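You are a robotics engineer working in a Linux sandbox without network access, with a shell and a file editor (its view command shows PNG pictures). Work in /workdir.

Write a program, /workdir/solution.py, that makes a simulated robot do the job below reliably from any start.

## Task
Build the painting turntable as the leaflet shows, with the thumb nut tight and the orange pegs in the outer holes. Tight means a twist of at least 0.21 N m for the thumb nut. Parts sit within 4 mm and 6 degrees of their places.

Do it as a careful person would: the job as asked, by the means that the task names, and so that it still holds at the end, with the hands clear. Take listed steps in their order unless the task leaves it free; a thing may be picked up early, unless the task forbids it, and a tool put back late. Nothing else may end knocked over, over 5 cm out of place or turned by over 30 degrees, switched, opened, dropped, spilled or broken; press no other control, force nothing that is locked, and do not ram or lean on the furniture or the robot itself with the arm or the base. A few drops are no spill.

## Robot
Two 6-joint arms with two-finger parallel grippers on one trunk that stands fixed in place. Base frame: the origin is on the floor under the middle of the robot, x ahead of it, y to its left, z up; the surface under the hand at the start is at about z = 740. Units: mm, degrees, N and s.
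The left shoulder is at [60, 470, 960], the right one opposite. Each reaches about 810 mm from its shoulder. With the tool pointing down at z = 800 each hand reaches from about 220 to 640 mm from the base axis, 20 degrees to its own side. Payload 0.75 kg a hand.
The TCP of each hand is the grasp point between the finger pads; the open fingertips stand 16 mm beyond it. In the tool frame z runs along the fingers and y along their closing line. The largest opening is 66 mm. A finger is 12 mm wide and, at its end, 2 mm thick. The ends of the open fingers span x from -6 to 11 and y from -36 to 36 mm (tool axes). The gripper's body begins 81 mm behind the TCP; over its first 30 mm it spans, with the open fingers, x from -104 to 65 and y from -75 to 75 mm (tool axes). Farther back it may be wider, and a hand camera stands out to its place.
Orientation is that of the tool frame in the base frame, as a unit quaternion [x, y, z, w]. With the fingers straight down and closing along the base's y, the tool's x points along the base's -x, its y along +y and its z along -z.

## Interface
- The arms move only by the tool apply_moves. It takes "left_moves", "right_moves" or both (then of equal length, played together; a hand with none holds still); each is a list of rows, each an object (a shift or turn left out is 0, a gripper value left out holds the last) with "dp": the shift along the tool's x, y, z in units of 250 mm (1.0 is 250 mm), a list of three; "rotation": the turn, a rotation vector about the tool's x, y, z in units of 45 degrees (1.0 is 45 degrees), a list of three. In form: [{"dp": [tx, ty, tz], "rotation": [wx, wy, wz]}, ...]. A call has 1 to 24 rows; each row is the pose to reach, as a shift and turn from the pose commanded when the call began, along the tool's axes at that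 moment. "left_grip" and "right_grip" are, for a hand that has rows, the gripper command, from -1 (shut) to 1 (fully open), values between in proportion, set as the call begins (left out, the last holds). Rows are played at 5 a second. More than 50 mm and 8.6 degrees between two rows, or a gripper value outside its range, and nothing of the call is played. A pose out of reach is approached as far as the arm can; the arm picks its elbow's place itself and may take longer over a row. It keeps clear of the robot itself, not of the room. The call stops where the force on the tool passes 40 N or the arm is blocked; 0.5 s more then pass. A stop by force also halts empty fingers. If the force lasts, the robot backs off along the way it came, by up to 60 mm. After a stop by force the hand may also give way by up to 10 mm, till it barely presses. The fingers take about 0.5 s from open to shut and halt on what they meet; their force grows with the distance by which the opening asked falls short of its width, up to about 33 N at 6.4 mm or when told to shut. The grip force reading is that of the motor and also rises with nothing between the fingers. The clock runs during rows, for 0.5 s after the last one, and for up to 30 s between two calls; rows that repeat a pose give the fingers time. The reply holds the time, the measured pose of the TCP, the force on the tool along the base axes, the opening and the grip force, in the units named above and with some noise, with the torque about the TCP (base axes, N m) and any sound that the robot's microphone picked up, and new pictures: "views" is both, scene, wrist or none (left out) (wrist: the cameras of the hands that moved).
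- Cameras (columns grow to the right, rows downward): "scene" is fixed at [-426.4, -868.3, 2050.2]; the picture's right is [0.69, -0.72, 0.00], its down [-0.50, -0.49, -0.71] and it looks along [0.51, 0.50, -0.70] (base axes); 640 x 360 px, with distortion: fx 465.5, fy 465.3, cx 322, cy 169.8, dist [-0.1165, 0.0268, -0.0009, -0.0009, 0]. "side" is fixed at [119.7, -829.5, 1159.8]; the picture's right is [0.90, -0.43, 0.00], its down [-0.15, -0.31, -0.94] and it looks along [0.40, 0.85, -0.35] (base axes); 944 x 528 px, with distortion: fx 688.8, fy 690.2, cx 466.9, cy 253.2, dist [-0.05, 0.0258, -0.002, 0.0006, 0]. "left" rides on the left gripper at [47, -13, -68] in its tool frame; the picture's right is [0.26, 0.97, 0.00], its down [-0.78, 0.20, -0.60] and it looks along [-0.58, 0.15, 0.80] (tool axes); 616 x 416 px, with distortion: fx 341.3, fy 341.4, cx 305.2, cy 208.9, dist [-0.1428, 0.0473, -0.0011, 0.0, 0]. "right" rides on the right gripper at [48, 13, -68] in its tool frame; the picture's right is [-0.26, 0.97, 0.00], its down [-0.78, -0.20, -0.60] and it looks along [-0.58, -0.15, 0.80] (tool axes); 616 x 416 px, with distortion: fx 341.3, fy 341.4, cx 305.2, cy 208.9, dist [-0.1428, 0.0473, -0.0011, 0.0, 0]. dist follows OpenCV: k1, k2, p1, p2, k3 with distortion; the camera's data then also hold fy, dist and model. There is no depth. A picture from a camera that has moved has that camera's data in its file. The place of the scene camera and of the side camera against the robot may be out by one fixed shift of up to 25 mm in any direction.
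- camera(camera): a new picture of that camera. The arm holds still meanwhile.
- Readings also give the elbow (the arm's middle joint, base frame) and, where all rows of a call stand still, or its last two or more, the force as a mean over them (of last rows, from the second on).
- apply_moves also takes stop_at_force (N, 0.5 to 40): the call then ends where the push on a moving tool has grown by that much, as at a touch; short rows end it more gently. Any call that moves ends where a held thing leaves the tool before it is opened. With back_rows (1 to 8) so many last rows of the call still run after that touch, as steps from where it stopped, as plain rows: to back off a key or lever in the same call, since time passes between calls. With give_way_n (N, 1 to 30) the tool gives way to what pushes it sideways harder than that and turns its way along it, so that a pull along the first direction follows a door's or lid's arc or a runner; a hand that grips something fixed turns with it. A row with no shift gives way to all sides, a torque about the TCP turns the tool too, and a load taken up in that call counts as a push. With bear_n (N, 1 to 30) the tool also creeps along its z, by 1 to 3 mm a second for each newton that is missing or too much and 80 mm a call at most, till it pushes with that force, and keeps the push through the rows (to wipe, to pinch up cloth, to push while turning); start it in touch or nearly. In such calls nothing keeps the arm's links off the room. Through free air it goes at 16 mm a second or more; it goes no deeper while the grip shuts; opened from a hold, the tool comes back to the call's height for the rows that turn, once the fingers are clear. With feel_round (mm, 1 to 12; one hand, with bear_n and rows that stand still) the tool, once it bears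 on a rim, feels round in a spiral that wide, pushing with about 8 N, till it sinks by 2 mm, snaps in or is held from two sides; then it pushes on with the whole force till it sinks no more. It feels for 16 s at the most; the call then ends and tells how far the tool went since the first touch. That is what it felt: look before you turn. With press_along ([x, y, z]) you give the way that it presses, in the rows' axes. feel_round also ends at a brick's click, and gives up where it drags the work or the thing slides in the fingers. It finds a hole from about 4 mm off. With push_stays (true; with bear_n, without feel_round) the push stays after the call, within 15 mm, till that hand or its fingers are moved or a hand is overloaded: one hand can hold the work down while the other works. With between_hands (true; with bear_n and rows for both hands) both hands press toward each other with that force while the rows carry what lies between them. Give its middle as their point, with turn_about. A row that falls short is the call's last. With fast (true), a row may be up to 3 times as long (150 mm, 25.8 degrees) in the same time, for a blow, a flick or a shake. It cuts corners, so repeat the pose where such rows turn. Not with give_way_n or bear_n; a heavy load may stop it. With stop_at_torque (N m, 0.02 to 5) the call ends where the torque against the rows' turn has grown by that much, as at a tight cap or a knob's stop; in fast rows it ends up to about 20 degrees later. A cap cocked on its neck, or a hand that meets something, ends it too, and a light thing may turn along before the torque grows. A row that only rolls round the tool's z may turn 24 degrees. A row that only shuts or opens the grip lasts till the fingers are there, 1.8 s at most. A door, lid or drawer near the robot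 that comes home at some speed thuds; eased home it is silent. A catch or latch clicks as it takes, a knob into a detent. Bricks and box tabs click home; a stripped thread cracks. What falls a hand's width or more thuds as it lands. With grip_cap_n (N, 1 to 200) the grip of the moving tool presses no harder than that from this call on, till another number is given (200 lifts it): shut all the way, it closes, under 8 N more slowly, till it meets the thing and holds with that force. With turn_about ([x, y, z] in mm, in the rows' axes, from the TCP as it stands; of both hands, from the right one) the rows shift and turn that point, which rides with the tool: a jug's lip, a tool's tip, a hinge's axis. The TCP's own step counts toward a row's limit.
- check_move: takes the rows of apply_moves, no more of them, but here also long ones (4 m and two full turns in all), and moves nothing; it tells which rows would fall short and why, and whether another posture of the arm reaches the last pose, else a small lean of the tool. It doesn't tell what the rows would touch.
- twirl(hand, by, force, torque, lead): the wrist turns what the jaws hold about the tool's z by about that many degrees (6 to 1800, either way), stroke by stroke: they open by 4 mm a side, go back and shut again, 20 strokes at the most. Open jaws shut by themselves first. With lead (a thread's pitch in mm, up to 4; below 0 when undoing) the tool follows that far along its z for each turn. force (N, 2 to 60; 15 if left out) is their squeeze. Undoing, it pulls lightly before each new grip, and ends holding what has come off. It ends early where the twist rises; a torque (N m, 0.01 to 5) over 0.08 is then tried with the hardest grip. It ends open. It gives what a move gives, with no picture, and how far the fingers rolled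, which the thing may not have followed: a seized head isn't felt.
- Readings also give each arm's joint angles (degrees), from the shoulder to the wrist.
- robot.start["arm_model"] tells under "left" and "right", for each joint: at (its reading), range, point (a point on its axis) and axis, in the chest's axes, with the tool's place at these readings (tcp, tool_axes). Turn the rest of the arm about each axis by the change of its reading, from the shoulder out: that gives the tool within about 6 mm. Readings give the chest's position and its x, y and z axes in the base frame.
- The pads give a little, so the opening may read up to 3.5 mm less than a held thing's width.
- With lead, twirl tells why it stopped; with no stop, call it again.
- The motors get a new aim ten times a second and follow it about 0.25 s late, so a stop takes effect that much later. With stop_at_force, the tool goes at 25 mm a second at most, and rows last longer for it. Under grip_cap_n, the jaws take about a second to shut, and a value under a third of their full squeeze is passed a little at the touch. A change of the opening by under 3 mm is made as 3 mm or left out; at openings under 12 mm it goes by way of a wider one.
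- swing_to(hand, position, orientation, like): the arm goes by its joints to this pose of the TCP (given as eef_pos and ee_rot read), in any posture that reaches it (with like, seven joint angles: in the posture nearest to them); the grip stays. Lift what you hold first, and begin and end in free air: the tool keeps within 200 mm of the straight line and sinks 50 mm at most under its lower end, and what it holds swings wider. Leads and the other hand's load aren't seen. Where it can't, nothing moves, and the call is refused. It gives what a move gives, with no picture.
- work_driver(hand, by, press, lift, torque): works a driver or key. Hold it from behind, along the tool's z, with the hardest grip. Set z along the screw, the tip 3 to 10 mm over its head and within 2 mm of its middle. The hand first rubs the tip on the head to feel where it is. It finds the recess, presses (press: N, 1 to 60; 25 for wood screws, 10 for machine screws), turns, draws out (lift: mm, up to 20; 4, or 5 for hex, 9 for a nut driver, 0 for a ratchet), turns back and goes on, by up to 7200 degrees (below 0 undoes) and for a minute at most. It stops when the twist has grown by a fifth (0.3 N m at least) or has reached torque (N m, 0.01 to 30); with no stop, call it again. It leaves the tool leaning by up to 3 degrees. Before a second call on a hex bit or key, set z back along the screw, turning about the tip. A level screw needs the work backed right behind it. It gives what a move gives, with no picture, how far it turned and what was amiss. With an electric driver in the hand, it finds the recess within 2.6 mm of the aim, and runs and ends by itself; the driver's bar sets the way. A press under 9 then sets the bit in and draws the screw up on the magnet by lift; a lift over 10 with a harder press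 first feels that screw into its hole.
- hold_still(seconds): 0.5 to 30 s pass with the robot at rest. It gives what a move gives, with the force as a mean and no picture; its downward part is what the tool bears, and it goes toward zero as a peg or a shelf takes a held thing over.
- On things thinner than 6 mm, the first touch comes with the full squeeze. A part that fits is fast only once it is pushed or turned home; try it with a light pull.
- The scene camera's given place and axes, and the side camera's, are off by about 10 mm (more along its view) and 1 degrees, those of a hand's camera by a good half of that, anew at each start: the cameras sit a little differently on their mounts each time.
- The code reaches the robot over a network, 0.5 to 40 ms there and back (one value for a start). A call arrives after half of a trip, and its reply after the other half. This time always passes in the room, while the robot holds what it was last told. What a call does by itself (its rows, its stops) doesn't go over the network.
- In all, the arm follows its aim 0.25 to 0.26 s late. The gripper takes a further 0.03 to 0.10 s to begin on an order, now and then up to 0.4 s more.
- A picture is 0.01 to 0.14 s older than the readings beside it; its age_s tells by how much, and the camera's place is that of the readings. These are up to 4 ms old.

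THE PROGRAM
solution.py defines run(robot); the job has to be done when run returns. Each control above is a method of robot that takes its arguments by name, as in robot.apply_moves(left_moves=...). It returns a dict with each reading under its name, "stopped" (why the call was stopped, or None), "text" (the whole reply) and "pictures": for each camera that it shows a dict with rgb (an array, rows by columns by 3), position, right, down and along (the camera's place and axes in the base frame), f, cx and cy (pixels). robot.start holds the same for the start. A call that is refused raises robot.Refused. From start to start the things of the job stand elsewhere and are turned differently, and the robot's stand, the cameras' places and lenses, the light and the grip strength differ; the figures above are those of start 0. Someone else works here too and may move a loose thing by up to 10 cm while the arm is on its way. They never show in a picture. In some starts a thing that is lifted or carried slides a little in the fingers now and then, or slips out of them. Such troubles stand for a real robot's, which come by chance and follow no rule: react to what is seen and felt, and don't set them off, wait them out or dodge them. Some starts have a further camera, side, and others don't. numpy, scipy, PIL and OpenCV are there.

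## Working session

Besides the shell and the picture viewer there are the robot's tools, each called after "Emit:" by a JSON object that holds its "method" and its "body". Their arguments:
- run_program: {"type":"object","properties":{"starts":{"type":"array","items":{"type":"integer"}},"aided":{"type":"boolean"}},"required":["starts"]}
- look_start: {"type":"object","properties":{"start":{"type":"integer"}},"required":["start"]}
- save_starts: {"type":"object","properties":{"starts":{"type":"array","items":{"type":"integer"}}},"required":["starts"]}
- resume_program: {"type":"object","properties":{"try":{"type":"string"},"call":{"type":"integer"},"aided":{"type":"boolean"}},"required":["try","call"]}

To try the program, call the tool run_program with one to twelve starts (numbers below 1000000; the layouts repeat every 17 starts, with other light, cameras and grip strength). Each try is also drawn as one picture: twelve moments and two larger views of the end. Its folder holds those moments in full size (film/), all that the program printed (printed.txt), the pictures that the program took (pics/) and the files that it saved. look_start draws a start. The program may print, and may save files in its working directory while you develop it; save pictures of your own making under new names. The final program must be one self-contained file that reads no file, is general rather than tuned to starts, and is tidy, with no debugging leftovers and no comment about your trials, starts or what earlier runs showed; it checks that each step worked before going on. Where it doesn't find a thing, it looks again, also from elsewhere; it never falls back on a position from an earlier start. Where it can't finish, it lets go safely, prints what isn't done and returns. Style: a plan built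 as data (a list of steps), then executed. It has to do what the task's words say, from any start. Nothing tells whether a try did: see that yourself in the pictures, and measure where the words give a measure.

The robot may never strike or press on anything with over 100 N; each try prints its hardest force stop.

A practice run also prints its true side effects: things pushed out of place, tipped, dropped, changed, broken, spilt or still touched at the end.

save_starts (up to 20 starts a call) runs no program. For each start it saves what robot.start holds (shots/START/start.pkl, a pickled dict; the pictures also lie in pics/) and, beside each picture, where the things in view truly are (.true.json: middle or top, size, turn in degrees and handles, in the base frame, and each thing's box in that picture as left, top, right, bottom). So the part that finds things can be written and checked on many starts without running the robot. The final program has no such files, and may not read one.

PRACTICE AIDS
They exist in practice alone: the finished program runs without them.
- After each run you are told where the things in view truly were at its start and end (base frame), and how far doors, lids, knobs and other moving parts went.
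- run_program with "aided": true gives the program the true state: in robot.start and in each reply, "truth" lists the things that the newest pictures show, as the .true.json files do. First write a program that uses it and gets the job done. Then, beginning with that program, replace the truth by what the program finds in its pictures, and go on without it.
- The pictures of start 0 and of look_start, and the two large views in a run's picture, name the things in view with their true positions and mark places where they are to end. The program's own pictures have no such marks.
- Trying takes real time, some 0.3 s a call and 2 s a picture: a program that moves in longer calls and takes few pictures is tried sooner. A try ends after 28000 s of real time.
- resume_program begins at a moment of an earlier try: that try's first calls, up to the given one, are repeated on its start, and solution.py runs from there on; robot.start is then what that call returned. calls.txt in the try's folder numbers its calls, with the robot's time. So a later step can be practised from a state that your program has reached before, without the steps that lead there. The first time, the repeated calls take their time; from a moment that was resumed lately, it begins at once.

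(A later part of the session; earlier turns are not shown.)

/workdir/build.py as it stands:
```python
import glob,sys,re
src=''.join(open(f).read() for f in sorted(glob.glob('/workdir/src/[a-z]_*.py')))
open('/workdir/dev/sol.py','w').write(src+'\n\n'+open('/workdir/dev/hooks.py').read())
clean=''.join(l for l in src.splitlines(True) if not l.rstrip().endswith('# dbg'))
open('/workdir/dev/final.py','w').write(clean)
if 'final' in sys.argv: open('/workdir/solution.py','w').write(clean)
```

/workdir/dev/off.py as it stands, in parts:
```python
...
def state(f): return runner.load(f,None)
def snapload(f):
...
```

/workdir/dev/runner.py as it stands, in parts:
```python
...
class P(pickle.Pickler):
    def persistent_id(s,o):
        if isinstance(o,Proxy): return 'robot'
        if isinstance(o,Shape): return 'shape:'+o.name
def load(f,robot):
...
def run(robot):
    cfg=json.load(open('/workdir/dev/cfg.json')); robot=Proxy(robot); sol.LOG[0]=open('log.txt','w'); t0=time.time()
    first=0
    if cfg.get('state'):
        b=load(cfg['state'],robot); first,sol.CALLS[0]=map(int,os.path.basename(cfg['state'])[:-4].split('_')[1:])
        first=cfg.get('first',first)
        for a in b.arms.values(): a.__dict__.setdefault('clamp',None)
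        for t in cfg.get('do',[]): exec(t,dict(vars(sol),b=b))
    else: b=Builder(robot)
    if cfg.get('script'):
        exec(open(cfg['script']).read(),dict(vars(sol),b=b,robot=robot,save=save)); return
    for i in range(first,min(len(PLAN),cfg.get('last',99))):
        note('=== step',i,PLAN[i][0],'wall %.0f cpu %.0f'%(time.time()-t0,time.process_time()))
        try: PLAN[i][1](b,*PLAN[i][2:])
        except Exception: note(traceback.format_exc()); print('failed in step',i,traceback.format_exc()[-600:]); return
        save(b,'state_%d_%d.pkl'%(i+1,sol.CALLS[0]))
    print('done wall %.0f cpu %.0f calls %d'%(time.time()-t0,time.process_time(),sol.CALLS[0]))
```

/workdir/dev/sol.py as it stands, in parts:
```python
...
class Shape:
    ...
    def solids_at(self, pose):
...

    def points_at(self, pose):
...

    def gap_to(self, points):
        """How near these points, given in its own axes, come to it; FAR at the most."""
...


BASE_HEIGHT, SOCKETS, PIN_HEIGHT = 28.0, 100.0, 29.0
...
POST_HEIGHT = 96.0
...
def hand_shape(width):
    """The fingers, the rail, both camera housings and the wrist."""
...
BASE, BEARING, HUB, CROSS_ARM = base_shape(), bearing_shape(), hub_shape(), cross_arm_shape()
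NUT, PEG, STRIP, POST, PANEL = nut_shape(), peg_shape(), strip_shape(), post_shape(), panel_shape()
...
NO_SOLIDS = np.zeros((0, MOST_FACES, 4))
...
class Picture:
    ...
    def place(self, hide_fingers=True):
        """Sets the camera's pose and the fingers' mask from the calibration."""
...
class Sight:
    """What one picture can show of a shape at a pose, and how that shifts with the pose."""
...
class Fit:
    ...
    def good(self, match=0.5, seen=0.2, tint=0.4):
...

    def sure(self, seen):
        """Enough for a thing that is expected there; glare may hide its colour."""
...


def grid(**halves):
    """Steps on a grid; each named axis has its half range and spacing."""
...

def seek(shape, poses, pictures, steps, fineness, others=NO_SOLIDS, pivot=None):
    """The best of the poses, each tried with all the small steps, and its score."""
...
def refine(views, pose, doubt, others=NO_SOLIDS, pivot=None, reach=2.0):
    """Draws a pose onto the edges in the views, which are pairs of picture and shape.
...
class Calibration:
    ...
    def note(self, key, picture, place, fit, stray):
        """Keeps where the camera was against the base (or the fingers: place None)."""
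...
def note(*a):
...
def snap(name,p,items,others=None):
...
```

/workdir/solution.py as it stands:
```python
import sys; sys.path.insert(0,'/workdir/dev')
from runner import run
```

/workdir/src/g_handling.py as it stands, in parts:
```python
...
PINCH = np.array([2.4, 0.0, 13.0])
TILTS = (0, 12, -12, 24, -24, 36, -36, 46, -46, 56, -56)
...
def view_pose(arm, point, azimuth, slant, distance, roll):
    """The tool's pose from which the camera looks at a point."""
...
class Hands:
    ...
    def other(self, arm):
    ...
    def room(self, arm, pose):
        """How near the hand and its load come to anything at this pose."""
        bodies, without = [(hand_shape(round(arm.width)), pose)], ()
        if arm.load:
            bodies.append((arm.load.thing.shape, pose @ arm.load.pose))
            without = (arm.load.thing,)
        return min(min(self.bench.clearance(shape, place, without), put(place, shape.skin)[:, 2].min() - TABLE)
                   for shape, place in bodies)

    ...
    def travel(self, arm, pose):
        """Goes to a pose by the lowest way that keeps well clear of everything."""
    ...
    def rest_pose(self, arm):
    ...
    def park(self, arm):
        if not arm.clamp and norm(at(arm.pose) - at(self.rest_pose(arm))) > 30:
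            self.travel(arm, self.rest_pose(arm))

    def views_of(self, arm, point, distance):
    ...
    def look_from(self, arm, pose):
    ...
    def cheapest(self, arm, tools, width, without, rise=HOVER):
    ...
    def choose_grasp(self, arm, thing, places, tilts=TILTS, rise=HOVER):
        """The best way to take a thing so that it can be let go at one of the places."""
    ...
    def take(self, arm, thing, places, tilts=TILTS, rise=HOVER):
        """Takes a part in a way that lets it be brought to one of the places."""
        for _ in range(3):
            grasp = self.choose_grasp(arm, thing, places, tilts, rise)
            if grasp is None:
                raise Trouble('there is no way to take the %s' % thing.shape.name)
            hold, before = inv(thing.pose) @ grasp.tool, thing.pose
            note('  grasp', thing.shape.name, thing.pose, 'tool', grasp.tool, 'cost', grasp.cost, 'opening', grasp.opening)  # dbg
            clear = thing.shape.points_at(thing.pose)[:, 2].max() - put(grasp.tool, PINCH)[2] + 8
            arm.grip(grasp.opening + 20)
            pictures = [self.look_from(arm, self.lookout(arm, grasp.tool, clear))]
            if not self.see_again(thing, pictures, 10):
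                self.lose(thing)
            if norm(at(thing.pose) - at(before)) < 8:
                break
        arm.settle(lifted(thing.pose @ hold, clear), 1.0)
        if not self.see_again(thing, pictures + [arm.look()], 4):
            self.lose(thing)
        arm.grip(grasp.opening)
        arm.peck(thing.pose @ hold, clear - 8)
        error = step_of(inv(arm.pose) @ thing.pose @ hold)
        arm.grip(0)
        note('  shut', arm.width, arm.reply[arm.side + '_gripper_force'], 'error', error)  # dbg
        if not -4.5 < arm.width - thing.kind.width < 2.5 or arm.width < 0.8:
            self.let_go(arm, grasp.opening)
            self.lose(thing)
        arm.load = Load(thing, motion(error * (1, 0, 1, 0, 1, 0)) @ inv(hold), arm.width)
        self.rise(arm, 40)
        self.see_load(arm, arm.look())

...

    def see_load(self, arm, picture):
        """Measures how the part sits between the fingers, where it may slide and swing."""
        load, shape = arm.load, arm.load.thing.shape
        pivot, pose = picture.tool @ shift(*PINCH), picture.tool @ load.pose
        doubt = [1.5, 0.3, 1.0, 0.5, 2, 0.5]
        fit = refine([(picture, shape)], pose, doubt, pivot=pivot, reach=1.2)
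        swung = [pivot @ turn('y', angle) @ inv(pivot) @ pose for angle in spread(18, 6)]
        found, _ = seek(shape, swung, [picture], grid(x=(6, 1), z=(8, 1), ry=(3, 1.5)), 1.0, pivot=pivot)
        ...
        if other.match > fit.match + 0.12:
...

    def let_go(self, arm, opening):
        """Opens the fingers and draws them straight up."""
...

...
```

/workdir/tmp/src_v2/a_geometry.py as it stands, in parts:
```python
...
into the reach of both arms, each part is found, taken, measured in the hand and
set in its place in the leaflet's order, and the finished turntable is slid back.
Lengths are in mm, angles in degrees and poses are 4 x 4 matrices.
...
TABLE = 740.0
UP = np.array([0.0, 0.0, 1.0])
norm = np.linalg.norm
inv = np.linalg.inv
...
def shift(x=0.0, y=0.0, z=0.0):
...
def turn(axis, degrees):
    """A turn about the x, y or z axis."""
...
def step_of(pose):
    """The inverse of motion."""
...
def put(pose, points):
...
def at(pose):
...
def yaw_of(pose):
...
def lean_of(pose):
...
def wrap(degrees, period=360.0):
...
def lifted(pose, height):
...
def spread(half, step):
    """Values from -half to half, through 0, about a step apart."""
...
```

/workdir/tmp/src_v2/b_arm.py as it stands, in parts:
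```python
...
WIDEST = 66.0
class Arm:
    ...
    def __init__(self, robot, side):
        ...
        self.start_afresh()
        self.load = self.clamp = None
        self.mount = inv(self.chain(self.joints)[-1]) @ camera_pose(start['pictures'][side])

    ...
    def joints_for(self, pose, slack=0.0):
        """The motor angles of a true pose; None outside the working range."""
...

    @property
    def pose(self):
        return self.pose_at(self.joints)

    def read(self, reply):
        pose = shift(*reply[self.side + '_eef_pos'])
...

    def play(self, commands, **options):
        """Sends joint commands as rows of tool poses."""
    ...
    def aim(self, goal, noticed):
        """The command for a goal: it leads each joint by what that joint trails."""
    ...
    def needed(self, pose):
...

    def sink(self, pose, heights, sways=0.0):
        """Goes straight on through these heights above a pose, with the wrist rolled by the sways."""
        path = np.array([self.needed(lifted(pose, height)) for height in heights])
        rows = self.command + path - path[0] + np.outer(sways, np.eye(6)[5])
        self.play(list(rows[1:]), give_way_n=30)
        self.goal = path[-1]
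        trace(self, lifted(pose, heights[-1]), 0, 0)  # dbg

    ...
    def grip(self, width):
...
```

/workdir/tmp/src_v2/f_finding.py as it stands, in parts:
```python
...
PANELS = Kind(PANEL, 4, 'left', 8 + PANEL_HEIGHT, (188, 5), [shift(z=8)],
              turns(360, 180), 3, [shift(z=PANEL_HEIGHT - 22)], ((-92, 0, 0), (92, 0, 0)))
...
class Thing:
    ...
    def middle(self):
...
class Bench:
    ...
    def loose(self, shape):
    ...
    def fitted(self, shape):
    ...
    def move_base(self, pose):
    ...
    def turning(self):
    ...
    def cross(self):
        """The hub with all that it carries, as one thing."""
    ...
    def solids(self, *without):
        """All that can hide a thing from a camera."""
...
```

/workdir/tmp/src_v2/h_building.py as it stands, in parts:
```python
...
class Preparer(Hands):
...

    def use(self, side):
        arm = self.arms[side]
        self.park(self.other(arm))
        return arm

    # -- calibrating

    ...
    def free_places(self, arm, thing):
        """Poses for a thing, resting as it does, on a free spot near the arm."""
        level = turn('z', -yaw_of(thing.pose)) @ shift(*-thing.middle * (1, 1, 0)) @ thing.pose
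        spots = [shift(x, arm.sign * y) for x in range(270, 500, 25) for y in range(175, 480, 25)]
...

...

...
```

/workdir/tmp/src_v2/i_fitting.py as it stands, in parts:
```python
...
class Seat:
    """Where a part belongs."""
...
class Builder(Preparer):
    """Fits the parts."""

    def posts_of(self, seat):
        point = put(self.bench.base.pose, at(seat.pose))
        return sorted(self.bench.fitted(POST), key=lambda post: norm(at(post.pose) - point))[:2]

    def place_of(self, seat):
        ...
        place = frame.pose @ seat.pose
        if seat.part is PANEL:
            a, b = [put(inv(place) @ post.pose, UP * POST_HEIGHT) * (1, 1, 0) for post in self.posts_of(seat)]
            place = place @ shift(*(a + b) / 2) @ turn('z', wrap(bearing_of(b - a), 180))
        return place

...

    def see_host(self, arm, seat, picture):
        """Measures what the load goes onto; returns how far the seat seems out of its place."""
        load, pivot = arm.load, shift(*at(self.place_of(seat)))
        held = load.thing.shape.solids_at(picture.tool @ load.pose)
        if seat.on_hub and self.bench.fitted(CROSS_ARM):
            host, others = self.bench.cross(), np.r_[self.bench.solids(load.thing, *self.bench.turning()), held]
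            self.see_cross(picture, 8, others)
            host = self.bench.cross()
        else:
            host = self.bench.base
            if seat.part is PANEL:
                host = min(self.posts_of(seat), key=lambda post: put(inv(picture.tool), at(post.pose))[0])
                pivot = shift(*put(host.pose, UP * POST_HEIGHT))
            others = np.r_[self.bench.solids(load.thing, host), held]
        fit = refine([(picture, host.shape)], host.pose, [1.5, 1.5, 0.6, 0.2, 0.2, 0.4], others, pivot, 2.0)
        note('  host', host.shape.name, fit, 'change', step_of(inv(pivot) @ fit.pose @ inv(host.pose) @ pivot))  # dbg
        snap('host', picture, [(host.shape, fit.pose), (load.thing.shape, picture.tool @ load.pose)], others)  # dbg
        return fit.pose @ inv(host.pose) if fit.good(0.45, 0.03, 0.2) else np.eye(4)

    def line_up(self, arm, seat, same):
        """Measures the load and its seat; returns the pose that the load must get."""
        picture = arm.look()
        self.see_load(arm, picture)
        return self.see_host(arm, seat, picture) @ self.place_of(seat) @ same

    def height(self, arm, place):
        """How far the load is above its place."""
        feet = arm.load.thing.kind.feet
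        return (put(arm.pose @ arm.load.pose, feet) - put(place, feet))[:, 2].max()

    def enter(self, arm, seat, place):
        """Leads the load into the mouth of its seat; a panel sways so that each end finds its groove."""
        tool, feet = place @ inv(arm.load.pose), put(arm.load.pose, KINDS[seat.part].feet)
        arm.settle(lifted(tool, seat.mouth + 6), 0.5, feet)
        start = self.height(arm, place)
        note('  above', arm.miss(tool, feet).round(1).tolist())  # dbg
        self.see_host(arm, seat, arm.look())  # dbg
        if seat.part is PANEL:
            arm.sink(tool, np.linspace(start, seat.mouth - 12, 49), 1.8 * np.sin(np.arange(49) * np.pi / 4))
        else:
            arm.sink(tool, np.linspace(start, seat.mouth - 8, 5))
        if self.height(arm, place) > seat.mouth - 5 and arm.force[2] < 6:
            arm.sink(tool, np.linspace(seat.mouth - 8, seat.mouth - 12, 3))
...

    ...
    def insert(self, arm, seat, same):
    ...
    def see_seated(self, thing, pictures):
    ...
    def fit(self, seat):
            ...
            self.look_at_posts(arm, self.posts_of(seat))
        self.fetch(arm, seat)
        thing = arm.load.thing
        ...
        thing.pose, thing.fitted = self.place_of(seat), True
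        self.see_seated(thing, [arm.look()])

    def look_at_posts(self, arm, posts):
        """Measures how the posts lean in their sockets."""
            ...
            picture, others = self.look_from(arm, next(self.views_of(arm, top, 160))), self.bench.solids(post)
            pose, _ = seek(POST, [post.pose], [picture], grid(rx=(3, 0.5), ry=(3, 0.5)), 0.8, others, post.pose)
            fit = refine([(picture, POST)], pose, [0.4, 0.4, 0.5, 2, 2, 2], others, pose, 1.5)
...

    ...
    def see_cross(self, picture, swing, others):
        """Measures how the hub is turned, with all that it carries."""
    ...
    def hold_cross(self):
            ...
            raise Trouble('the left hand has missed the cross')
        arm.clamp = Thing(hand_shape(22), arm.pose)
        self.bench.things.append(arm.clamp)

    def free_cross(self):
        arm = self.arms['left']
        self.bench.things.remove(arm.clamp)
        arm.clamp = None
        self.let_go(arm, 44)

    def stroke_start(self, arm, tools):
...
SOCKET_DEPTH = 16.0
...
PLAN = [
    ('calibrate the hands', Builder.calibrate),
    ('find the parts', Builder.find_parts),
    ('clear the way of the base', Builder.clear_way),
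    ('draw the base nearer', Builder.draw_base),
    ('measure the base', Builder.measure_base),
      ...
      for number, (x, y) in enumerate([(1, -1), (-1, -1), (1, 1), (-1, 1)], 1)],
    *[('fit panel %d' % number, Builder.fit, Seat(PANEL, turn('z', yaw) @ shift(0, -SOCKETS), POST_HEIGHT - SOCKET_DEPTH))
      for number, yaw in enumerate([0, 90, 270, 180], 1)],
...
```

```bash
cd /workdir && python3 - <<'E'
def sub(p,a,b,n=1):
    s=open(p).read(); assert s.count(a)>=1,(p,a); open(p,'w').write(s.replace(a,b) if n==0 else s.replace(a,b,n))
A,B,G,H,I,F='src/a_geometry.py','src/b_arm.py','src/g_handling.py','src/h_building.py','src/i_fitting.py','src/f_finding.py'
sub(A,'''set in its place in the leaflet's order, and the finished turntable is slid back.''','''set in its place in the leaflet's order, and every step is checked by sight or feel.''')
sub(B,"self.load = self.clamp = None","self.load = self.station = None")
sub(B,'''    def sink(self, pose, heights, sways=0.0):
        """Goes straight on through these heights above a pose, with the wrist rolled by the sways."""
        path = np.array([self.needed(lifted(pose, height)) for height in heights])
        rows = self.command + path - path[0] + np.outer(sways, np.eye(6)[5])
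        self.play(list(rows[1:]), give_way_n=30)
''','''    def sink(self, pose, heights):
        """Goes straight on through these heights above a pose, with no new aim."""
        path = np.array([self.needed(lifted(pose, height)) for height in heights])
        self.play(list(self.command + path[1:] - path[0]), give_way_n=30)
''')
sub(B,'''    def read(self, reply):''','''    @property
    def hand(self):
        return hand_shape(round(self.width))

    def read(self, reply):''')
sub(G,"bodies, without = [(hand_shape(round(arm.width)), pose)], ()","bodies, without = [(arm.hand, pose)], ()")
sub(G,'''        if not arm.clamp and norm(at(arm.pose) - at(self.rest_pose(arm))) > 30:
            self.travel(arm, self.rest_pose(arm))
''','''        if not arm.station and norm(at(arm.pose) - at(self.rest_pose(arm))) > 30:
            self.travel(arm, self.rest_pose(arm))

    def use(self, side):
        arm = self.arms[side]
        self.park(self.other(arm))
        return arm

    def stay(self, arm):
        """The hand remains where it is, as a thing that the other must keep clear of."""
        arm.station = Thing(arm.hand, arm.pose)
        self.bench.things.append(arm.station)

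    def dismiss(self, arm):
        if arm.station:
            self.bench.things.remove(arm.station)
        arm.station = None
''')
sub(H,'''    def use(self, side):
        arm = self.arms[side]
        self.park(self.other(arm))
        return arm

''','')
sub(G,"self.see_load(arm, arm.look())","self.see_load(arm, [arm.look()])")
s=open(G).read(); i=s.index("    def see_load("); j=s.index("    def let_go(")
s=s[:i]+'''    def see_load(self, arm, pictures):
        """Measures how the part sits between the fingers, where it may slide and swing."""
        load, shape, tool = arm.load, arm.load.thing.shape, pictures[0].tool
        pivot, pose = tool @ shift(*PINCH), tool @ load.pose
        views, doubt = [(picture, shape) for picture in pictures], [1.5, 0.3, 1.0, 0.5, 2, 0.5]
        others = np.r_[self.bench.solids(load.thing), arm.hand.solids_at(tool)] if pictures[1:] else NO_SOLIDS
        fit = refine(views, pose, doubt, others, pivot, 1.2)
        swung = [pivot @ turn('y', angle) @ inv(pivot) @ pose for angle in spread(18, 6)]
        found, _ = seek(shape, swung, pictures, grid(x=(6, 1), z=(8, 1), ry=(3, 1.5)), 1.0, others, pivot)
        slid = refine(views, found, doubt, others, pivot, 1.0)
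        note('  load', shape.name, fit, 'change', step_of(inv(pivot) @ fit.pose @ inv(pose) @ pivot), 'or', slid.match, step_of(inv(pivot) @ slid.pose @ inv(pose) @ pivot).round(1), 'width', arm.width)  # dbg
        if slid.match > fit.match + 0.12 + 0.01 * lean_of(inv(pose) @ slid.pose):
            fit = slid
        snap('load ' + shape.name, pictures[-1], [(shape, fit.pose)], others)  # dbg
        if fit.sure(0.05):
            load.pose = inv(tool) @ fit.pose

'''+s[j:]
open(G,'w').write(s)
sub(H,"level = turn('z', -yaw_of(thing.pose)) @ shift(*-thing.middle * (1, 1, 0)) @ thing.pose",
"""drop = TABLE - put(thing.pose, thing.shape.skin)[:, 2].min()
        level = turn('z', -yaw_of(thing.pose)) @ shift(*-thing.middle[:2], drop) @ thing.pose""")

s=open(I).read(); i=s.index("    def see_host("); j=s.index("    def height(")
s=s[:i]+'''    def see_host(self, arm, seat, picture):
        """Measures what the load goes onto; returns how far the seat seems out of its place."""
        load, host = arm.load, self.bench.base
        others = np.r_[self.bench.solids(load.thing, host), load.thing.shape.solids_at(picture.tool @ load.pose)]
        if seat.on_hub and self.bench.fitted(CROSS_ARM):
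            others = np.r_[self.bench.solids(load.thing, *self.bench.turning()),
                           load.thing.shape.solids_at(picture.tool @ load.pose)]
            self.see_cross(picture, 8, others)
            host = self.bench.cross()
        return self.offset_of(host, picture, others, self.place_of(seat))

    def offset_of(self, host, picture, others, place):
        """How far a thing that is known to stand fast seems shifted in a picture, near a place."""
        pivot = shift(*at(place))
        fit = refine([(picture, host.shape)], host.pose, [1.5, 1.5, 0.6, 0.2, 0.2, 0.4], others, pivot, 2.0)
        note('  host', host.shape.name, fit, 'change', step_of(inv(pivot) @ fit.pose @ inv(host.pose) @ pivot))  # dbg
        snap('host', picture, [(host.shape, fit.pose)], others)  # dbg
        return fit.pose @ inv(host.pose) if fit.good(0.45, 0.02, 0.2) else np.eye(4)

    def look(self, arm):
        """The arm's own picture and, while it watches, that of the other."""
        pictures = [arm.look()]
        if self.watch is not None:
            pictures.append(self.other(arm).look())
            pictures[1].pose = self.watch @ pictures[1].pose
        return pictures

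    def line_up(self, arm, seat, same):
        """Measures the load and its seat; returns the pose that the load must get."""
        pictures = self.look(arm)
        self.see_load(arm, pictures)
        return self.see_host(arm, seat, pictures[0]) @ self.place_of(seat) @ same

'''+s[j:]
open(I,'w').write(s)
sub(I,'''    """Fits the parts."""
''','''    """Fits the parts."""

    watch = None    # while the right camera watches the left hand: the correction of its pose
''')
sub(I,'''"""Leads the load into the mouth of its seat; a panel sways so that each end finds its groove."""''','''"""Leads the load into the mouth of its seat."""''')
sub(I,'''        self.see_host(arm, seat, arm.look())  # dbg
        if seat.part is PANEL:
            arm.sink(tool, np.linspace(start, seat.mouth - 12, 49), 1.8 * np.sin(np.arange(49) * np.pi / 4))
        else:
            arm.sink(tool, np.linspace(start, seat.mouth - 8, 5))
''','''        arm.sink(tool, np.linspace(start, seat.mouth - 8, 5))
''')
sub(I,"self.see_load(arm, arm.look())","self.see_load(arm, self.look(arm))",0)
sub(I,'''        if seat.part is PANEL:
            self.look_at_posts(arm, self.posts_of(seat))
        self.fetch''','''        self.fetch''')
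sub(I,"self.see_seated(thing, [arm.look()])","self.see_seated(thing, self.look(arm))")
sub(I,'''    def look_at_posts(self, arm, posts):''','''    # -- the panels

    def fit_panel(self, seat):
        """A hand's camera sees little of the panel that it holds, so the other one watches."""
        self.start_watch(self.use('right'), self.place_of(seat))
        self.look_at_posts(self.use('left'), self.posts_of(seat))
        self.fit(seat)
        self.end_watch()

    def start_watch(self, arm, place):
        azimuths = sorted(range(30, 136, 5), key=lambda azimuth: abs(wrap(azimuth - 90 - yaw_of(place), 180)))
        for azimuth, slant in itertools.product(azimuths, (62, 55)):
            pose = view_pose(arm, at(place) + UP * 195, azimuth, slant, 260, 0)
            if arm.joints_for(pose, slack=-2.0) is not None:
                break
        arm.grip(WIDEST)
        picture, base = self.look_from(arm, pose), self.bench.base
        fit = refine([(picture, BASE)], base.pose, [2, 2, 2, 0.4, 0.4, 0.4], self.bench.solids(base), place, 3.0)
        note('  watch', azimuth, slant, fit, step_of(inv(base.pose) @ fit.pose))  # dbg
        snap('watch', picture, [(BASE, fit.pose)], self.bench.solids(base))  # dbg
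        self.watch = base.pose @ inv(fit.pose) if fit.good() else np.eye(4)
        self.stay(arm)

    def end_watch(self):
        self.watch = None
        self.dismiss(self.arms['right'])

    def look_at_posts(self, arm, posts):''')
sub(I,'''            pose, _ = seek(POST, [post.pose]''','''            base = self.bench.base
            picture.pose = inv(self.offset_of(base, picture, self.bench.solids(base), post.pose)) @ picture.pose
            pose, _ = seek(POST, [post.pose]''')
sub(I,'''        arm.clamp = Thing(hand_shape(22), arm.pose)
        self.bench.things.append(arm.clamp)
''','''        self.stay(arm)
''')
sub(I,'''        arm = self.arms['left']
        self.bench.things.remove(arm.clamp)
        arm.clamp = None
        self.let_go(arm, 44)
''','''        self.dismiss(self.arms['left'])
        self.let_go(self.arms['left'], 44)
''')
sub(I,"('fit panel %d' % number, Builder.fit, Seat(PANEL, turn('z', yaw) @ shift(0, -SOCKETS), POST_HEIGHT - SOCKET_DEPTH))",
"('fit panel %d' % number, Builder.fit_panel,\n       Seat(PANEL, turn('z', yaw) @ shift(0, -SOCKETS), POST_HEIGHT - SOCKET_DEPTH, TILTS[:7]))")
sub('dev/runner.py',"a.__dict__.setdefault('clamp',None)","a.__dict__.setdefault('station',None)")
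sub('dev/runner.py',"if isinstance(o,Shape): return 'shape:'+o.name","if isinstance(o,Shape) and o.name!='hand': return 'shape:'+o.name")
E
python3 build.py && cat > tmp/t1.py <<'E'
import sys; sys.path.insert(0,'/workdir/dev')
from off import *
b=state('/workdir/runs/032_start5/state_22_323.pkl')
for t in b.bench.fitted(POST): t.pose=lifted(t.pose,4)
L,R=b.arms['left'],b.arms['right']; L.station=R.station=None
p,_,_=snapload('/workdir/runs/034_start5/snaps/0346_watch.pkl')
for dy in (0,-40):
  b.bench.move_base(shift(0,dy)@b.bench.base.pose)
  for st in PLAN[21:25]:
    seat=st[2]; place=b.place_of(seat); thing=min(b.bench.loose(PANEL),key=lambda t:norm(at(t.pose)-L.shoulder))
    azimuths = sorted(range(30, 136, 5), key=lambda azimuth: abs(wrap(azimuth - 90 - yaw_of(place), 180)))
    for azimuth, slant in itertools.product(azimuths, (62, 55)):
        pose = view_pose(R, at(place) + UP * 195, azimuth, slant, 260, 0)
        if R.joints_for(pose, slack=-2.0) is not None: break
    else: print('none')
    p.joints=R.joints_for(pose,99); p.place()
    f=lambda s:s.weights.sum()/s.whole
    w=Thing(hand_shape(66),pose); b.bench.things.append(w)
    g=b.choose_grasp(L,thing,[place@s for s in PANELS.alike],seat.tilts,102)
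    hold=inv(thing.pose)@g.tool; lv=b.cheapest(L,[place@s@hold for s in PANELS.alike],3,(thing,),102)
    print(st[0],azimuth,slant,p.joints.round(0),'seen',[round(f(Sight(p,PANEL,lifted(place,h),b.bench.solids(w))),2) for h in (100,80,0)],'base %.2f'%f(Sight(p,BASE,b.bench.base.pose,b.bench.solids(w,b.bench.base))),'tilt',round(180-lean_of(g.tool)),'gap',[round(w.shape.gap_to(hand_shape(2).points_at(inv(pose)@lifted(lv.tool,h)))) for h in (0,80,120)])
    b.bench.things.remove(w)
E
python3 tmp/t1.py
```

```text
fit panel 1 85 62 [ 36. -11. 110.  20.  65. -65.] seen [np.float64(0.86), np.float64(0.9), np.float64(0.74)] base 0.77 tilt 24 gap [30, 30, 30]
fit panel 2 30 62 [ 68.  12.  82. -18.  65.  32.] seen [np.float64(0.96), np.float64(1.0), np.float64(0.68)] base 0.27 tilt 12 gap [30, 30, 30]
fit panel 3 30 62 [ 96.   9.  86. -25.  74.  60.] seen [np.float64(0.96), np.float64(1.0), np.float64(0.68)] base 0.74 tilt 0 gap [30, 30, 25]
fit panel 4 85 62 [ 56.  19.  72.  12.  66. -42.] seen [np.float64(0.86), np.float64(0.9), np.float64(0.74)] base 0.28 tilt 0 gap [30, 30, 30]
fit panel 1 85 62 [ 30. -15. 114.  21.  67. -72.] seen [np.float64(0.86), np.float64(0.9), np.float64(0.74)] base 0.77 tilt 36 gap [30, 30, 30]
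fit panel 2 30 62 [ 66.   5.  92. -18.  62.  30.] seen [np.float64(0.96), np.float64(1.0), np.float64(0.68)] base 0.27 tilt 24 gap [30, 30, 30]
fit panel 3 30 62 [ 97.   2.  96. -26.  73.  62.] seen [np.float64(0.96), np.float64(1.0), np.float64(0.68)] base 0.74 tilt 0 gap [30, 30, 25]
fit panel 4 85 62 [ 53.  13.  82.  14.  64. -46.] seen [np.float64(0.86), np.float64(0.9), np.float64(0.74)] base 0.28 tilt 0 gap [30, 30, 30]
```

```bash
cd /workdir && sed -i 's/            if arm.joints_for(pose, slack=-2.0) is not None:\n                break/X/' src/i_fitting.py && python3 - <<'E'
p='src/i_fitting.py'; s=open(p).read()
s=s.replace("""            if arm.joints_for(pose, slack=-2.0) is not None:
                break
        arm.grip(WIDEST)""","""            if arm.joints_for(pose, slack=-2.0) is not None and at(pose)[0] > 250:
                break
        arm.grip(WIDEST)""")
open(p,'w').write(s)
E
sed -i 's/is not None: break/is not None and at(pose)[0]>250: break/' tmp/t1.py; python3 build.py; python3 tmp/t1.py; cat > dev/cfg.json <<'E'
{"state":"/workdir/runs/032_start5/state_22_323.pkl","first":21,"last":25,"do":["for t in b.bench.fitted(POST): t.pose=lifted(t.pose,4)"]}
E
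```

```text
fit panel 1 85 62 [ 36. -11. 110.  20.  65. -65.] seen [np.float64(0.86), np.float64(0.9), np.float64(0.74)] base 0.77 tilt 24 gap [30, 30, 30]
fit panel 2 30 62 [ 68.  12.  82. -18.  65.  32.] seen [np.float64(0.96), np.float64(1.0), np.float64(0.68)] base 0.27 tilt 12 gap [30, 30, 30]
fit panel 3 135 62 [ 46.  28.  59.  24.  93. -98.] seen [np.float64(1.0), np.float64(1.0), np.float64(0.68)] base 0.27 tilt 0 gap [30, 30, 24]
fit panel 4 85 62 [ 56.  19.  72.  12.  66. -42.] seen [np.float64(0.86), np.float64(0.9), np.float64(0.74)] base 0.28 tilt 0 gap [30, 30, 30]
fit panel 1 85 62 [ 30. -15. 114.  21.  67. -72.] seen [np.float64(0.86), np.float64(0.9), np.float64(0.74)] base 0.77 tilt 36 gap [30, 30, 30]
fit panel 2 30 62 [ 66.   5.  92. -18.  62.  30.] seen [np.float64(0.96), np.float64(1.0), np.float64(0.68)] base 0.27 tilt 24 gap [30, 30, 30]
fit panel 3 135 62 [  43.   21.   69.   24.   91. -102.] seen [np.float64(1.0), np.float64(1.0), np.float64(0.68)] base 0.27 tilt 0 gap [30, 30, 24]
fit panel 4 85 62 [ 53.  13.  82.  14.  64. -46.] seen [np.float64(0.86), np.float64(0.9), np.float64(0.74)] base 0.28 tilt 0 gap [30, 30, 30]
```

Emit:
{"method": "resume_program", "body": {"try": "032_start5", "call": 323}}

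```text
start 5: the program ran to its end; ended at 899 s after 208 calls; force stops 0; side effects: spin panel is still touched; picture: runs/037_start5/film.png
truly, at the start (base frame, mm): ball bearing middle [398.0, 79.0, 744.0], turned 139.0 degrees; turntable hub middle [290.0, -99.0, 764.0], turned -37.0 degrees; cross arm middle [452.0, -211.0, 746.0], turned -19.0 degrees; cross arm middle [682.0, -297.0, 746.0], turned -15.0 degrees; canvas peg middle [411.0, -319.0, 756.0], turned 104.0 degrees; grooved post middle [458.0, 407.0, 788.0], turned -81.0 degrees; splash panel middle [471.0, 308.0, 788.0], turned 11.0 degrees; canvas peg middle [418.0, -372.0, 756.0], turned -11.0 degrees; grooved post middle [624.0, 318.0, 788.0], turned -72.0 degrees; splash panel middle [478.0, 273.0, 788.0], turned 11.0 degrees; canvas peg middle [549.0, -140.0, 756.0], turned -7.0 degrees; grooved post middle [659.0, 256.0, 788.0], turned -86.0 degrees; splash panel middle [485.0, 237.0, 788.0], turned 11.0 degrees; canvas peg middle [637.0, -160.0, 756.0], turned -155.0 degrees; grooved post middle [654.0, 420.0, 788.0], turned -106.0 degrees; splash panel middle [491.0, 202.0, 788.0], turned 11.0 degrees
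truly, at the end (base frame, mm): ball bearing middle [271.0, -176.0, 744.0], turned 4.0 degrees; turntable hub middle [321.0, -300.0, 764.0], turned -59.0 degrees; cross arm middle [452.0, -211.0, 746.0], turned -19.0 degrees; cross arm middle [682.0, -297.0, 746.0], turned -15.0 degrees; canvas peg middle [411.0, -319.0, 756.0], turned 104.0 degrees; grooved post middle [424.0, -62.0, 800.0], turned -5.0 degrees; splash panel middle [324.0, -54.0, 808.0], turned 175.0 degrees; canvas peg middle [418.0, -372.0, 756.0], turned -11.0 degrees; grooved post middle [225.0, -46.0, 800.0], turned 175.0 degrees; splash panel middle [431.0, 23.0, 901.0], turned -93.0 degrees; canvas peg middle [549.0, -140.0, 756.0], turned -7.0 degrees; grooved post middle [241.0, 153.0, 800.0], turned 85.0 degrees; splash panel middle [484.0, 238.0, 788.0], turned 11.0 degrees; canvas peg middle [637.0, -160.0, 756.0], turned -155.0 degrees; grooved post middle [440.0, 137.0, 800.0], turned 175.0 degrees; splash panel middle [491.0, 203.0, 788.0], turned 11.0 degrees
failed in step 22 Traceback (most recent call last):
  File "/workdir/dev/runner.py", line 43, in run
    try: PLAN[i][1](b,*PLAN[i][2:])
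         ~~~~~~~~~~^^^^^^^^^^^^^^^^
  File "/workdir/dev/sol.py", line 1808, in fit_panel
    self.fit(seat)
    ~~~~~~~~^^^^^^
  File "/workdir/dev/sol.py", line 1797, in fit
    self.insert(arm, seat, inv(self.place_of(seat)) @ place)
    ~~~~~~~~~~~^^^^^^^^^^^^^^^^^^^^^^^^^^^^^^^^^^^^^^^^^^^^^
  File "/workdir/dev/sol.py", line 1780, in insert
    raise Trouble('the %s does not go in' % seat.part.name)
sol.Trouble: the panel does not go in
```

```bash
cd /workdir && grep -v '      \. ' runs/037_start5/log.txt | cut -c1-200
```

```text
 323 === step 21 fit panel 1 wall 0 cpu 1
 323   travel left 0 5.00 9.30
 325   travel right 0 5.00 25.00
 327   watch 85 62 [(331.4 45.2 767.9 y-4.5 l0.2) m0.98 s0.78 t1.00] [-0.12 -0.43 -0.34  0.02 -0.23 -0.13]
 327   travel left 0 5.00 25.00
 329   host base [(331.0 46.4 768.0 y-4.4 l0.0) m1.00 s0.27 t1.00] change [-0.51  0.76 -0.16 -0.01  0.04  0.02]
 329   post [(224.1 -46.4 752.1 y-4.7 l0.1) m0.51 s1.00 t1.00] top [ -99.8 -100.    79.9]
 329   travel left 0 5.00 25.00
 331   host base [(331.1 44.8 768.3 y-4.4 l0.0) m0.97 s0.23 t1.00] change [-0.48 -0.83  0.04  0.02  0.02 -0.02]
 331   post [(423.5 -61.7 752.1 y-4.1 l0.3) m0.84 s1.00 t1.00] top [  99.8 -100.5   79.9]
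 331   grasp panel (471.0 306.2 749.1 y10.5 l0.0) tool (478.3 307.6 822.6 y-169.5 l156.0) cost 8.29 opening 15
 332   travel left 900 3.90 22.10
 334   see panel [(472.1 306.7 748.8 y10.9 l0.0) m0.96 s0.68 t0.29] moved [ 1.1  0.5 -0.4]
 337   see panel [(471.9 306.7 749.0 y10.9 l0.0) m0.93 s0.68 t0.22] moved [-0.2  0.   0.3]
 340   shut 1.80 28.70 error [ 0.39  0.36  0.2  -0.19  0.07 -0.17]
 344   load panel [(470.7 307.7 785.1 y10.8 l0.2) m1.00 s0.12 t0.38] change [-0.13  0.06  0.13  0.05 -0.36 -0.01] or 0.95 [ 1.7  0.   0.3  0.  -1.7  0. ] width 1.80
 344   travel left 950 5.00 14.40
 348   load panel [(319.9 -52.5 862.6 y175.8 l0.9) m0.85 s0.12 t0.00] change [-0.81 -0.31  0.72 -0.12 -1.19 -0.37] or 0.93 [-0.1 -0.   4.1 -0.1 -2.6  0.1] width 1.80
 348   host base [(330.0 45.0 768.1 y-4.4 l0.0) m0.80 s0.11 t1.00] change [-1.55 -0.61 -0.12 -0.01  0.01 -0.02]
 350   above [[0.2, -0.0, 86.0], [0.2, -0.4, 85.8]]
 353   load panel [(322.5 -55.0 839.9 y175.6 l0.1) m0.83 s0.12 t0.00] change [-0.2   0.    0.18 -0.04 -0.21  0.06] or 0.87 [-0.3 -0.   1.3 -0.   2.7  0. ] width 1.80
 353   entered to 71.87 of 80.00 (-0.2 0.1 71.9 y0.1 l0.1) [ 0.44 -0.79  1.69]
 364   load panel [(323.8 -56.8 768.3 y175.3 l0.4) m0.69 s0.12 t0.05] change [-0.22 -0.02  0.2   0.08 -0.24  0.05] or 0.80 [ 1.8  0.  -0.8  0.1 -4.8  0. ] width 2.10
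 364   lowered to 0.90 aim -7.89 (-1.7 1.8 0.3 y-0.1 l0.4) [-1.48  1.81 10.05]
 371 fitted panel [(327.3 -55.6 767.9 y-4.4 l0.3) m0.93 s0.63 t0.16] off [ 3.5 -1.  -0.3  0.2  0.2  0.1]
 371 === step 22 fit panel 2 wall 60 cpu 12
 371   travel left 0 5.00 16.20
 373   travel right 0 5.00 25.00
 375   watch 30 62 [(333.0 44.5 768.4 y-4.5 l0.1) m0.99 s0.27 t1.00] [ 1.57 -1.08  0.24  0.06 -0.04 -0.14]
 375   travel left 0 5.00 25.00
 377   host base [(332.4 45.0 768.4 y-4.3 l0.0) m1.00 s0.31 t1.00] change [ 0.77 -0.48  0.06 -0.01  0.05  0.08]
 377   post [(438.9 137.7 752.2 y-4.2 l0.4) m0.85 s1.00 t1.00] top [99.4 99.7 80. ]
 377   travel left 0 5.00 25.00
 379   host base [(331.3 44.6 768.2 y-4.4 l0.0) m0.95 s0.22 t1.00] change [-0.34 -1.15 -0.02  0.01 -0.   -0.04]
 379   post [(423.5 -61.7 752.0 y-4.3 l0.2) m0.88 s1.00 t1.00] top [  99.9 -100.3   79.8]
 379   grasp panel (477.5 271.0 749.6 y10.2 l0.0) tool (477.2 270.9 824.6 y-169.8 l168.0) cost 6.52 opening 25
 380   travel left 870 0.50 24.30
 382   see panel [(479.1 271.9 749.4 y11.0 l0.0) m0.95 s0.60 t0.11] moved [ 1.6  0.9 -0.2]
 385   see panel [(480.0 272.1 748.6 y10.9 l0.0) m0.96 s0.62 t0.09] moved [ 0.9  0.2 -0.8]
 388   shut 1.80 28.90 error [-0.41 -0.62  0.42  0.05  0.1   0.27]
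 392   load panel [(480.4 274.6 787.0 y11.5 l0.4) m0.98 s0.12 t0.24] change [-0.09  0.09 -0.19  0.06 -0.37 -0.05] or 0.98 [ 2.   0.  -0.9  0.1 -0.7 -0. ] width 1.80
 392   travel left 900 4.10 15.80
 396   load panel [(434.3 36.6 862.2 y-93.8 l0.4) m1.00 s0.12 t0.10] change [ 0.09  0.08  0.22  0.05 -0.55  0.07] or 0.94 [-1.2  0.2  2.7 -0.1  3.6 -0.2] width 1.80
 396   host base [(331.3 45.7 768.4 y-4.4 l0.1) m0.40 s0.05 t1.00] change [-0.21  0.02  0.12 -0.02  0.05 -0.03]
 399   above [[0.1, -0.0, 87.3], [0.2, -0.0, 86.5]]
 402   load panel [(430.9 37.9 842.9 y-94.2 l0.6) m1.00 s0.12 t0.16] change [-0.06  0.1  -0.11  0.16  0.58  0.15] or 1.00 [ 0.   0.1  1.  -0.   3.7 -0.1] width 1.80
 402   entered to 75.71 of 80.00 (-0.2 0.0 74.7 y0.1 l0.6) [ 1.56 -2.16  4.42]
 407   load panel [(430.8 37.5 866.3 y-94.3 l1.0) m1.00 s0.12 t0.27] change [0.05 0.02 0.11 0.02 0.2  0.1 ] or 1.00 [1.  0.  0.1 0.  0.5 0.1] width 1.80
 407   host base [(331.2 43.7 768.5 y-4.4 l0.0) m1.00 s0.04 t1.00] change [-0.33 -1.96  0.23 -0.04  0.02  0.02]
 412   above [[-0.7, 0.9, 86.5], [-1.5, 1.0, 85.4]]
 415   load panel [(429.6 36.9 842.4 y-94.3 l0.6) m1.00 s0.12 t0.23] change [0.02 0.   0.05 0.09 0.38 0.02] or 1.00 [ 1.   0.  -0.   0.1  0.5  0. ] width 1.80
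 415   entered to 74.78 of 80.00 (-0.5 -0.4 74.0 y-0.0 l0.6) [ 0.39 -0.48  4.04]
 419   load panel [(429.7 34.8 829.7 y-94.4 l0.7) m0.32 s0.12 t0.21] change [ 0.01 -0.02  0.01  0.13  0.33  0.14] or 1.00 [ 0.2 -0.  -0.8 -0.1 10.7 -0. ] width 1.80
 419   lowered to 78.82 aim 53.78 (-10.0 -0.1 62.9 y0.2 l10.0) [ 3.01 -4.01  2.69]
 424   load panel [(427.7 50.0 849.4 y-94.4 l10.9) m1.00 s0.12 t0.32] change [ 0.07  0.01  0.07 -0.05  0.22  0.01] or 1.00 [ 1.1  0.   0.1 -0.1  1.2 -0.1] width 1.80
 424   host base [(331.1 45.8 768.4 y-4.4 l0.1) m0.36 s0.04 t1.00] change [-0.39  0.03  0.15 -0.02  0.05 -0.04]
 429   above [[0.1, 0.5, 85.9], [1.1, 0.4, 85.9]]
 433   load panel [(431.2 36.1 838.9 y-93.9 l0.1) m0.29 s0.12 t0.63] change [ 0.04 -0.04  0.04  0.16  0.26  0.09] or 0.71 [-3.3  0.2  5.8 -0.3  9.9 -0.1] width 1.80
 433   entered to 82.97 of 80.00 (-4.5 0.7 67.6 y0.8 l9.6) [ 1.37 -1.66  4.39]
 437   load panel [(430.3 40.8 849.6 y-93.8 l9.5) m0.73 s0.14 t0.77] change [-0.12  0.06 -0.08  0.01 -0.11 -0.04] or 0.87 [-0.4  0.  -1.4  0.2 -2.7 -0.2] width 1.80
 437   host base [(331.3 45.7 768.3 y-4.4 l0.0) m0.43 s0.02 t1.00] change [-0.19  0.01  0.08 -0.01  0.03 -0.02]
 441   above [[-0.3, 0.1, 85.9], [-0.4, 0.1, 86.2]]
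 445   load panel [(431.8 38.7 839.8 y-94.4 l0.4) m0.55 s0.14 t0.95] change [ 0.57 -0.11  0.37  0.19  0.73  0.16] or 0.86 [-1.  -0.  -1.5  0.2  4.6 -0.2] width 1.80
 445   entered to 80.58 of 80.00 (-4.0 -0.1 73.8 y0.1 l4.2) [ 0.78 -0.95  4.78]
 449   load panel [(430.1 43.2 859.0 y-93.8 l4.6) m0.84 s0.15 t1.00] change [-0.33 -0.06 -0.22 -0.06  0.17 -0.13] or 0.78 [ 0.8 -0.1 -1.2 -0.1  0.1 -0.1] width 1.80
 449   host base [(331.3 45.7 768.2 y-4.4 l0.0) m0.33 s0.02 t1.00] change [-0.19  0.01 -0.    0.   -0.   -0.02]
 453   above [[-0.3, 0.1, 86.6], [-0.2, 0.1, 86.1]]
 457   load panel [(429.7 36.9 839.4 y-94.3 l0.4) m0.25 s0.13 t1.00] change [ 0.13 -0.07  0.07  0.33  0.53  0.09] or 0.84 [ 0.1 -0.2 -0.9 -0.1  6.4 -0.1] width 1.80
 457   entered to 81.52 of 80.00 (-6.5 0.5 71.7 y0.5 l6.1) [ 0.73 -1.34  5.09]
 461   load panel [(428.9 45.0 856.3 y-93.8 l6.6) m0.79 s0.14 t0.89] change [-0.13 -0.13 -0.05 -0.01  0.28 -0.04] or 0.48 [-2.3  0.   5.9  0.1  5.8 -0. ] width 1.80
 461   host base [(331.2 45.7 768.2 y-4.4 l0.0) m0.33 s0.02 t1.00] change [-0.33  0.03 -0.    0.   -0.   -0.04]
 463   above [[-0.1, 0.3, 86.7], [0.0, 0.3, 85.8]]
 467   load panel [(432.4 36.5 839.2 y-94.1 l0.5) m0.26 s0.13 t0.81] change [ 0.27 -0.07  0.09  0.25  0.63 -0.08] or 0.78 [-2.  -0.1 -0.9  0.4 19.6  0.1] width 1.80
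 467   entered to 105.70 of 80.00 (-19.1 -0.0 75.1 y0.1 l19.4) [ 0.18 -0.54  4.92]
 470   load panel [(432.8 56.3 846.8 y-94.4 l19.6) m0.60 s0.12 t0.89] change [-0.05 -0.   -0.    0.01 -0.21 -0.01] or 0.90 [ 0.  -0.  -7.   0.2  4.9  0.1] width 1.80
 470   host base [(331.5 45.7 768.2 y-4.4 l0.0) m0.00 s0.00 t0.00] change [0. 0. 0. 0. 0. 0.]
 475   above [[0.8, 0.3, 86.5], [1.1, 0.2, 86.4]]
 478   load panel [(430.7 40.5 840.1 y-94.2 l0.4) m0.70 s0.12 t0.76] change [ 0.12 -0.    0.01  0.06  0.21 -0.15] or 0.97 [  2.9  -0.   -8.   -0.1 -14.    0. ] width 1.80
 478   entered to 95.56 of 80.00 (4.7 0.4 73.5 y-0.1 l13.9) [ 0.47 -0.57  0.93]
 481   load panel [(429.0 34.2 847.6 y-94.3 l14.7) m0.94 s0.12 t0.97] change [-0.23 -0.01 -0.02 -0.03 -0.77  0.02] or 0.91 [-0.2 -0.  -1.   0.  -0.7  0. ] width 1.80
 481   host base [(331.5 45.7 768.2 y-4.4 l0.0) m0.00 s0.00 t0.00] change [0. 0. 0. 0. 0. 0.]
 486   above [[0.0, 0.0, 85.8], [-0.4, 0.1, 86.4]]
 490   load panel [(431.5 34.1 840.7 y-94.4 l1.3) m0.80 s0.10 t0.97] change [-0.21 -0.08  0.03  0.33 -0.42  0.16] or 0.65 [ 0.9 -0.   7.   0.1 -9.4  0. ] width 1.80
 490   entered to 74.58 of 80.00 (1.6 1.7 72.5 y-0.2 l1.3) [0.46 0.95 4.75]
 494   load panel [(432.9 32.6 838.4 y-94.3 l2.0) m0.54 s0.09 t0.95] change [-0.25 -0.02 -0.02  0.12 -0.37  0.14] or 0.63 [  1.8   0.    5.3  -0.1 -11.7   0. ] width 1.80
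 494   lowered to 72.62 aim 53.58 (3.0 3.2 70.2 y-0.1 l2.0) [0.19 1.29 4.24]
 500   load panel [(428.4 36.1 866.3 y-93.8 l0.6) m0.58 s0.12 t0.90] change [ 0.02  0.08 -0.05 -0.31  0.13 -0.04] or 0.73 [  2.9   0.1   4.4  -0.4 -14.    0.2] width 1.80
 500   host base [(331.5 45.7 768.2 y-4.4 l0.0) m0.00 s0.00 t0.00] change [0. 0. 0. 0. 0. 0.]
 502   above [[0.3, -0.0, 86.3], [-0.1, -0.0, 85.6]]
 505   load panel [(433.2 38.3 840.4 y-94.4 l0.2) m0.58 s0.09 t0.92] change [-0.26 -0.01 -0.02  0.11 -0.43  0.11] or 0.62 [  3.5   0.    3.2  -0.1 -14.4   0.1] width 1.80
 505   entered to 72.58 of 80.00 (0.2 0.2 72.2 y-0.2 l0.2) [ 0.58 -0.2   1.58]
 509   load panel [(434.5 38.1 825.0 y-94.0 l0.3) m0.27 s0.07 t0.85] change [-0.03  0.   -0.01  0.03  0.12  0.04] or 0.56 [  2.7   0.2   8.   -0.4 -18.9   0.1] width 1.80
 509   lowered to 57.41 aim 51.58 (0.4 1.5 56.8 y0.3 l0.4) [0.72 0.42 4.47]
 516   load panel [(432.7 37.0 868.0 y-93.7 l0.6) m0.36 s0.11 t0.84] change [-0.09  0.12 -0.1  -0.46 -0.16 -0.04] or 0.41 [ -0.4   0.2   5.8  -0.3 -18.5  -0. ] width 1.80
 516   host base [(331.5 45.7 768.2 y-4.4 l0.0) m0.00 s0.00 t0.00] change [0. 0. 0. 0. 0. 0.]
 518   above [[-0.3, 0.0, 86.4], [-0.1, 0.0, 86.1]]
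 521   load panel [(429.0 39.3 840.5 y-93.9 l0.2) m0.56 s0.09 t0.84] change [ 0.04  0.06 -0.04 -0.26  0.08 -0.06] or 0.52 [  2.1   0.1   8.2  -0.3 -20.5   0. ] width 1.80
 521   entered to 72.58 of 80.00 (-0.7 0.2 72.3 y0.4 l0.2) [ 0.36 -0.31  1.6 ]
 526   load panel [(432.6 36.0 812.6 y-93.9 l1.1) m0.53 s0.05 t1.00] change [ 0.03 -0.01  0.01  0.01 -0.   -0.01] or 0.77 [ 3.1 -0.  -3.   0.  15.2 -0. ] width 1.80
 526   lowered to 46.10 aim 33.58 (2.4 4.1 44.4 y0.4 l1.1) [-0.78  2.11  7.86]
 531 Traceback (most recent call last):
  File "/workdir/dev/runner.py", line 43, in run
    try: PLAN[i][1](b,*PLAN[i][2:])
         ~~~~~~~~~~^^^^^^^^^^^^^^^^
  File "/workdir/dev/sol.py", line 1808, in fit_panel
    self.fit(seat)
    ~~~~~~~~^^^^^^
  File "/workdir/dev/sol.py", line 1797, in fit
    self.insert(arm, seat, inv(self.place_of(seat)) @ place)
    ~~~~~~~~~~~^^^^^^^^^^^^^^^^^^^^^^^^^^^^^^^^^^^^^^^^^^^^^
  File "/workdir/dev/sol.py", line 1780, in insert
    raise Trouble('the %s does not go in' % seat.part.name)
sol.Trouble: the panel does not go in
```

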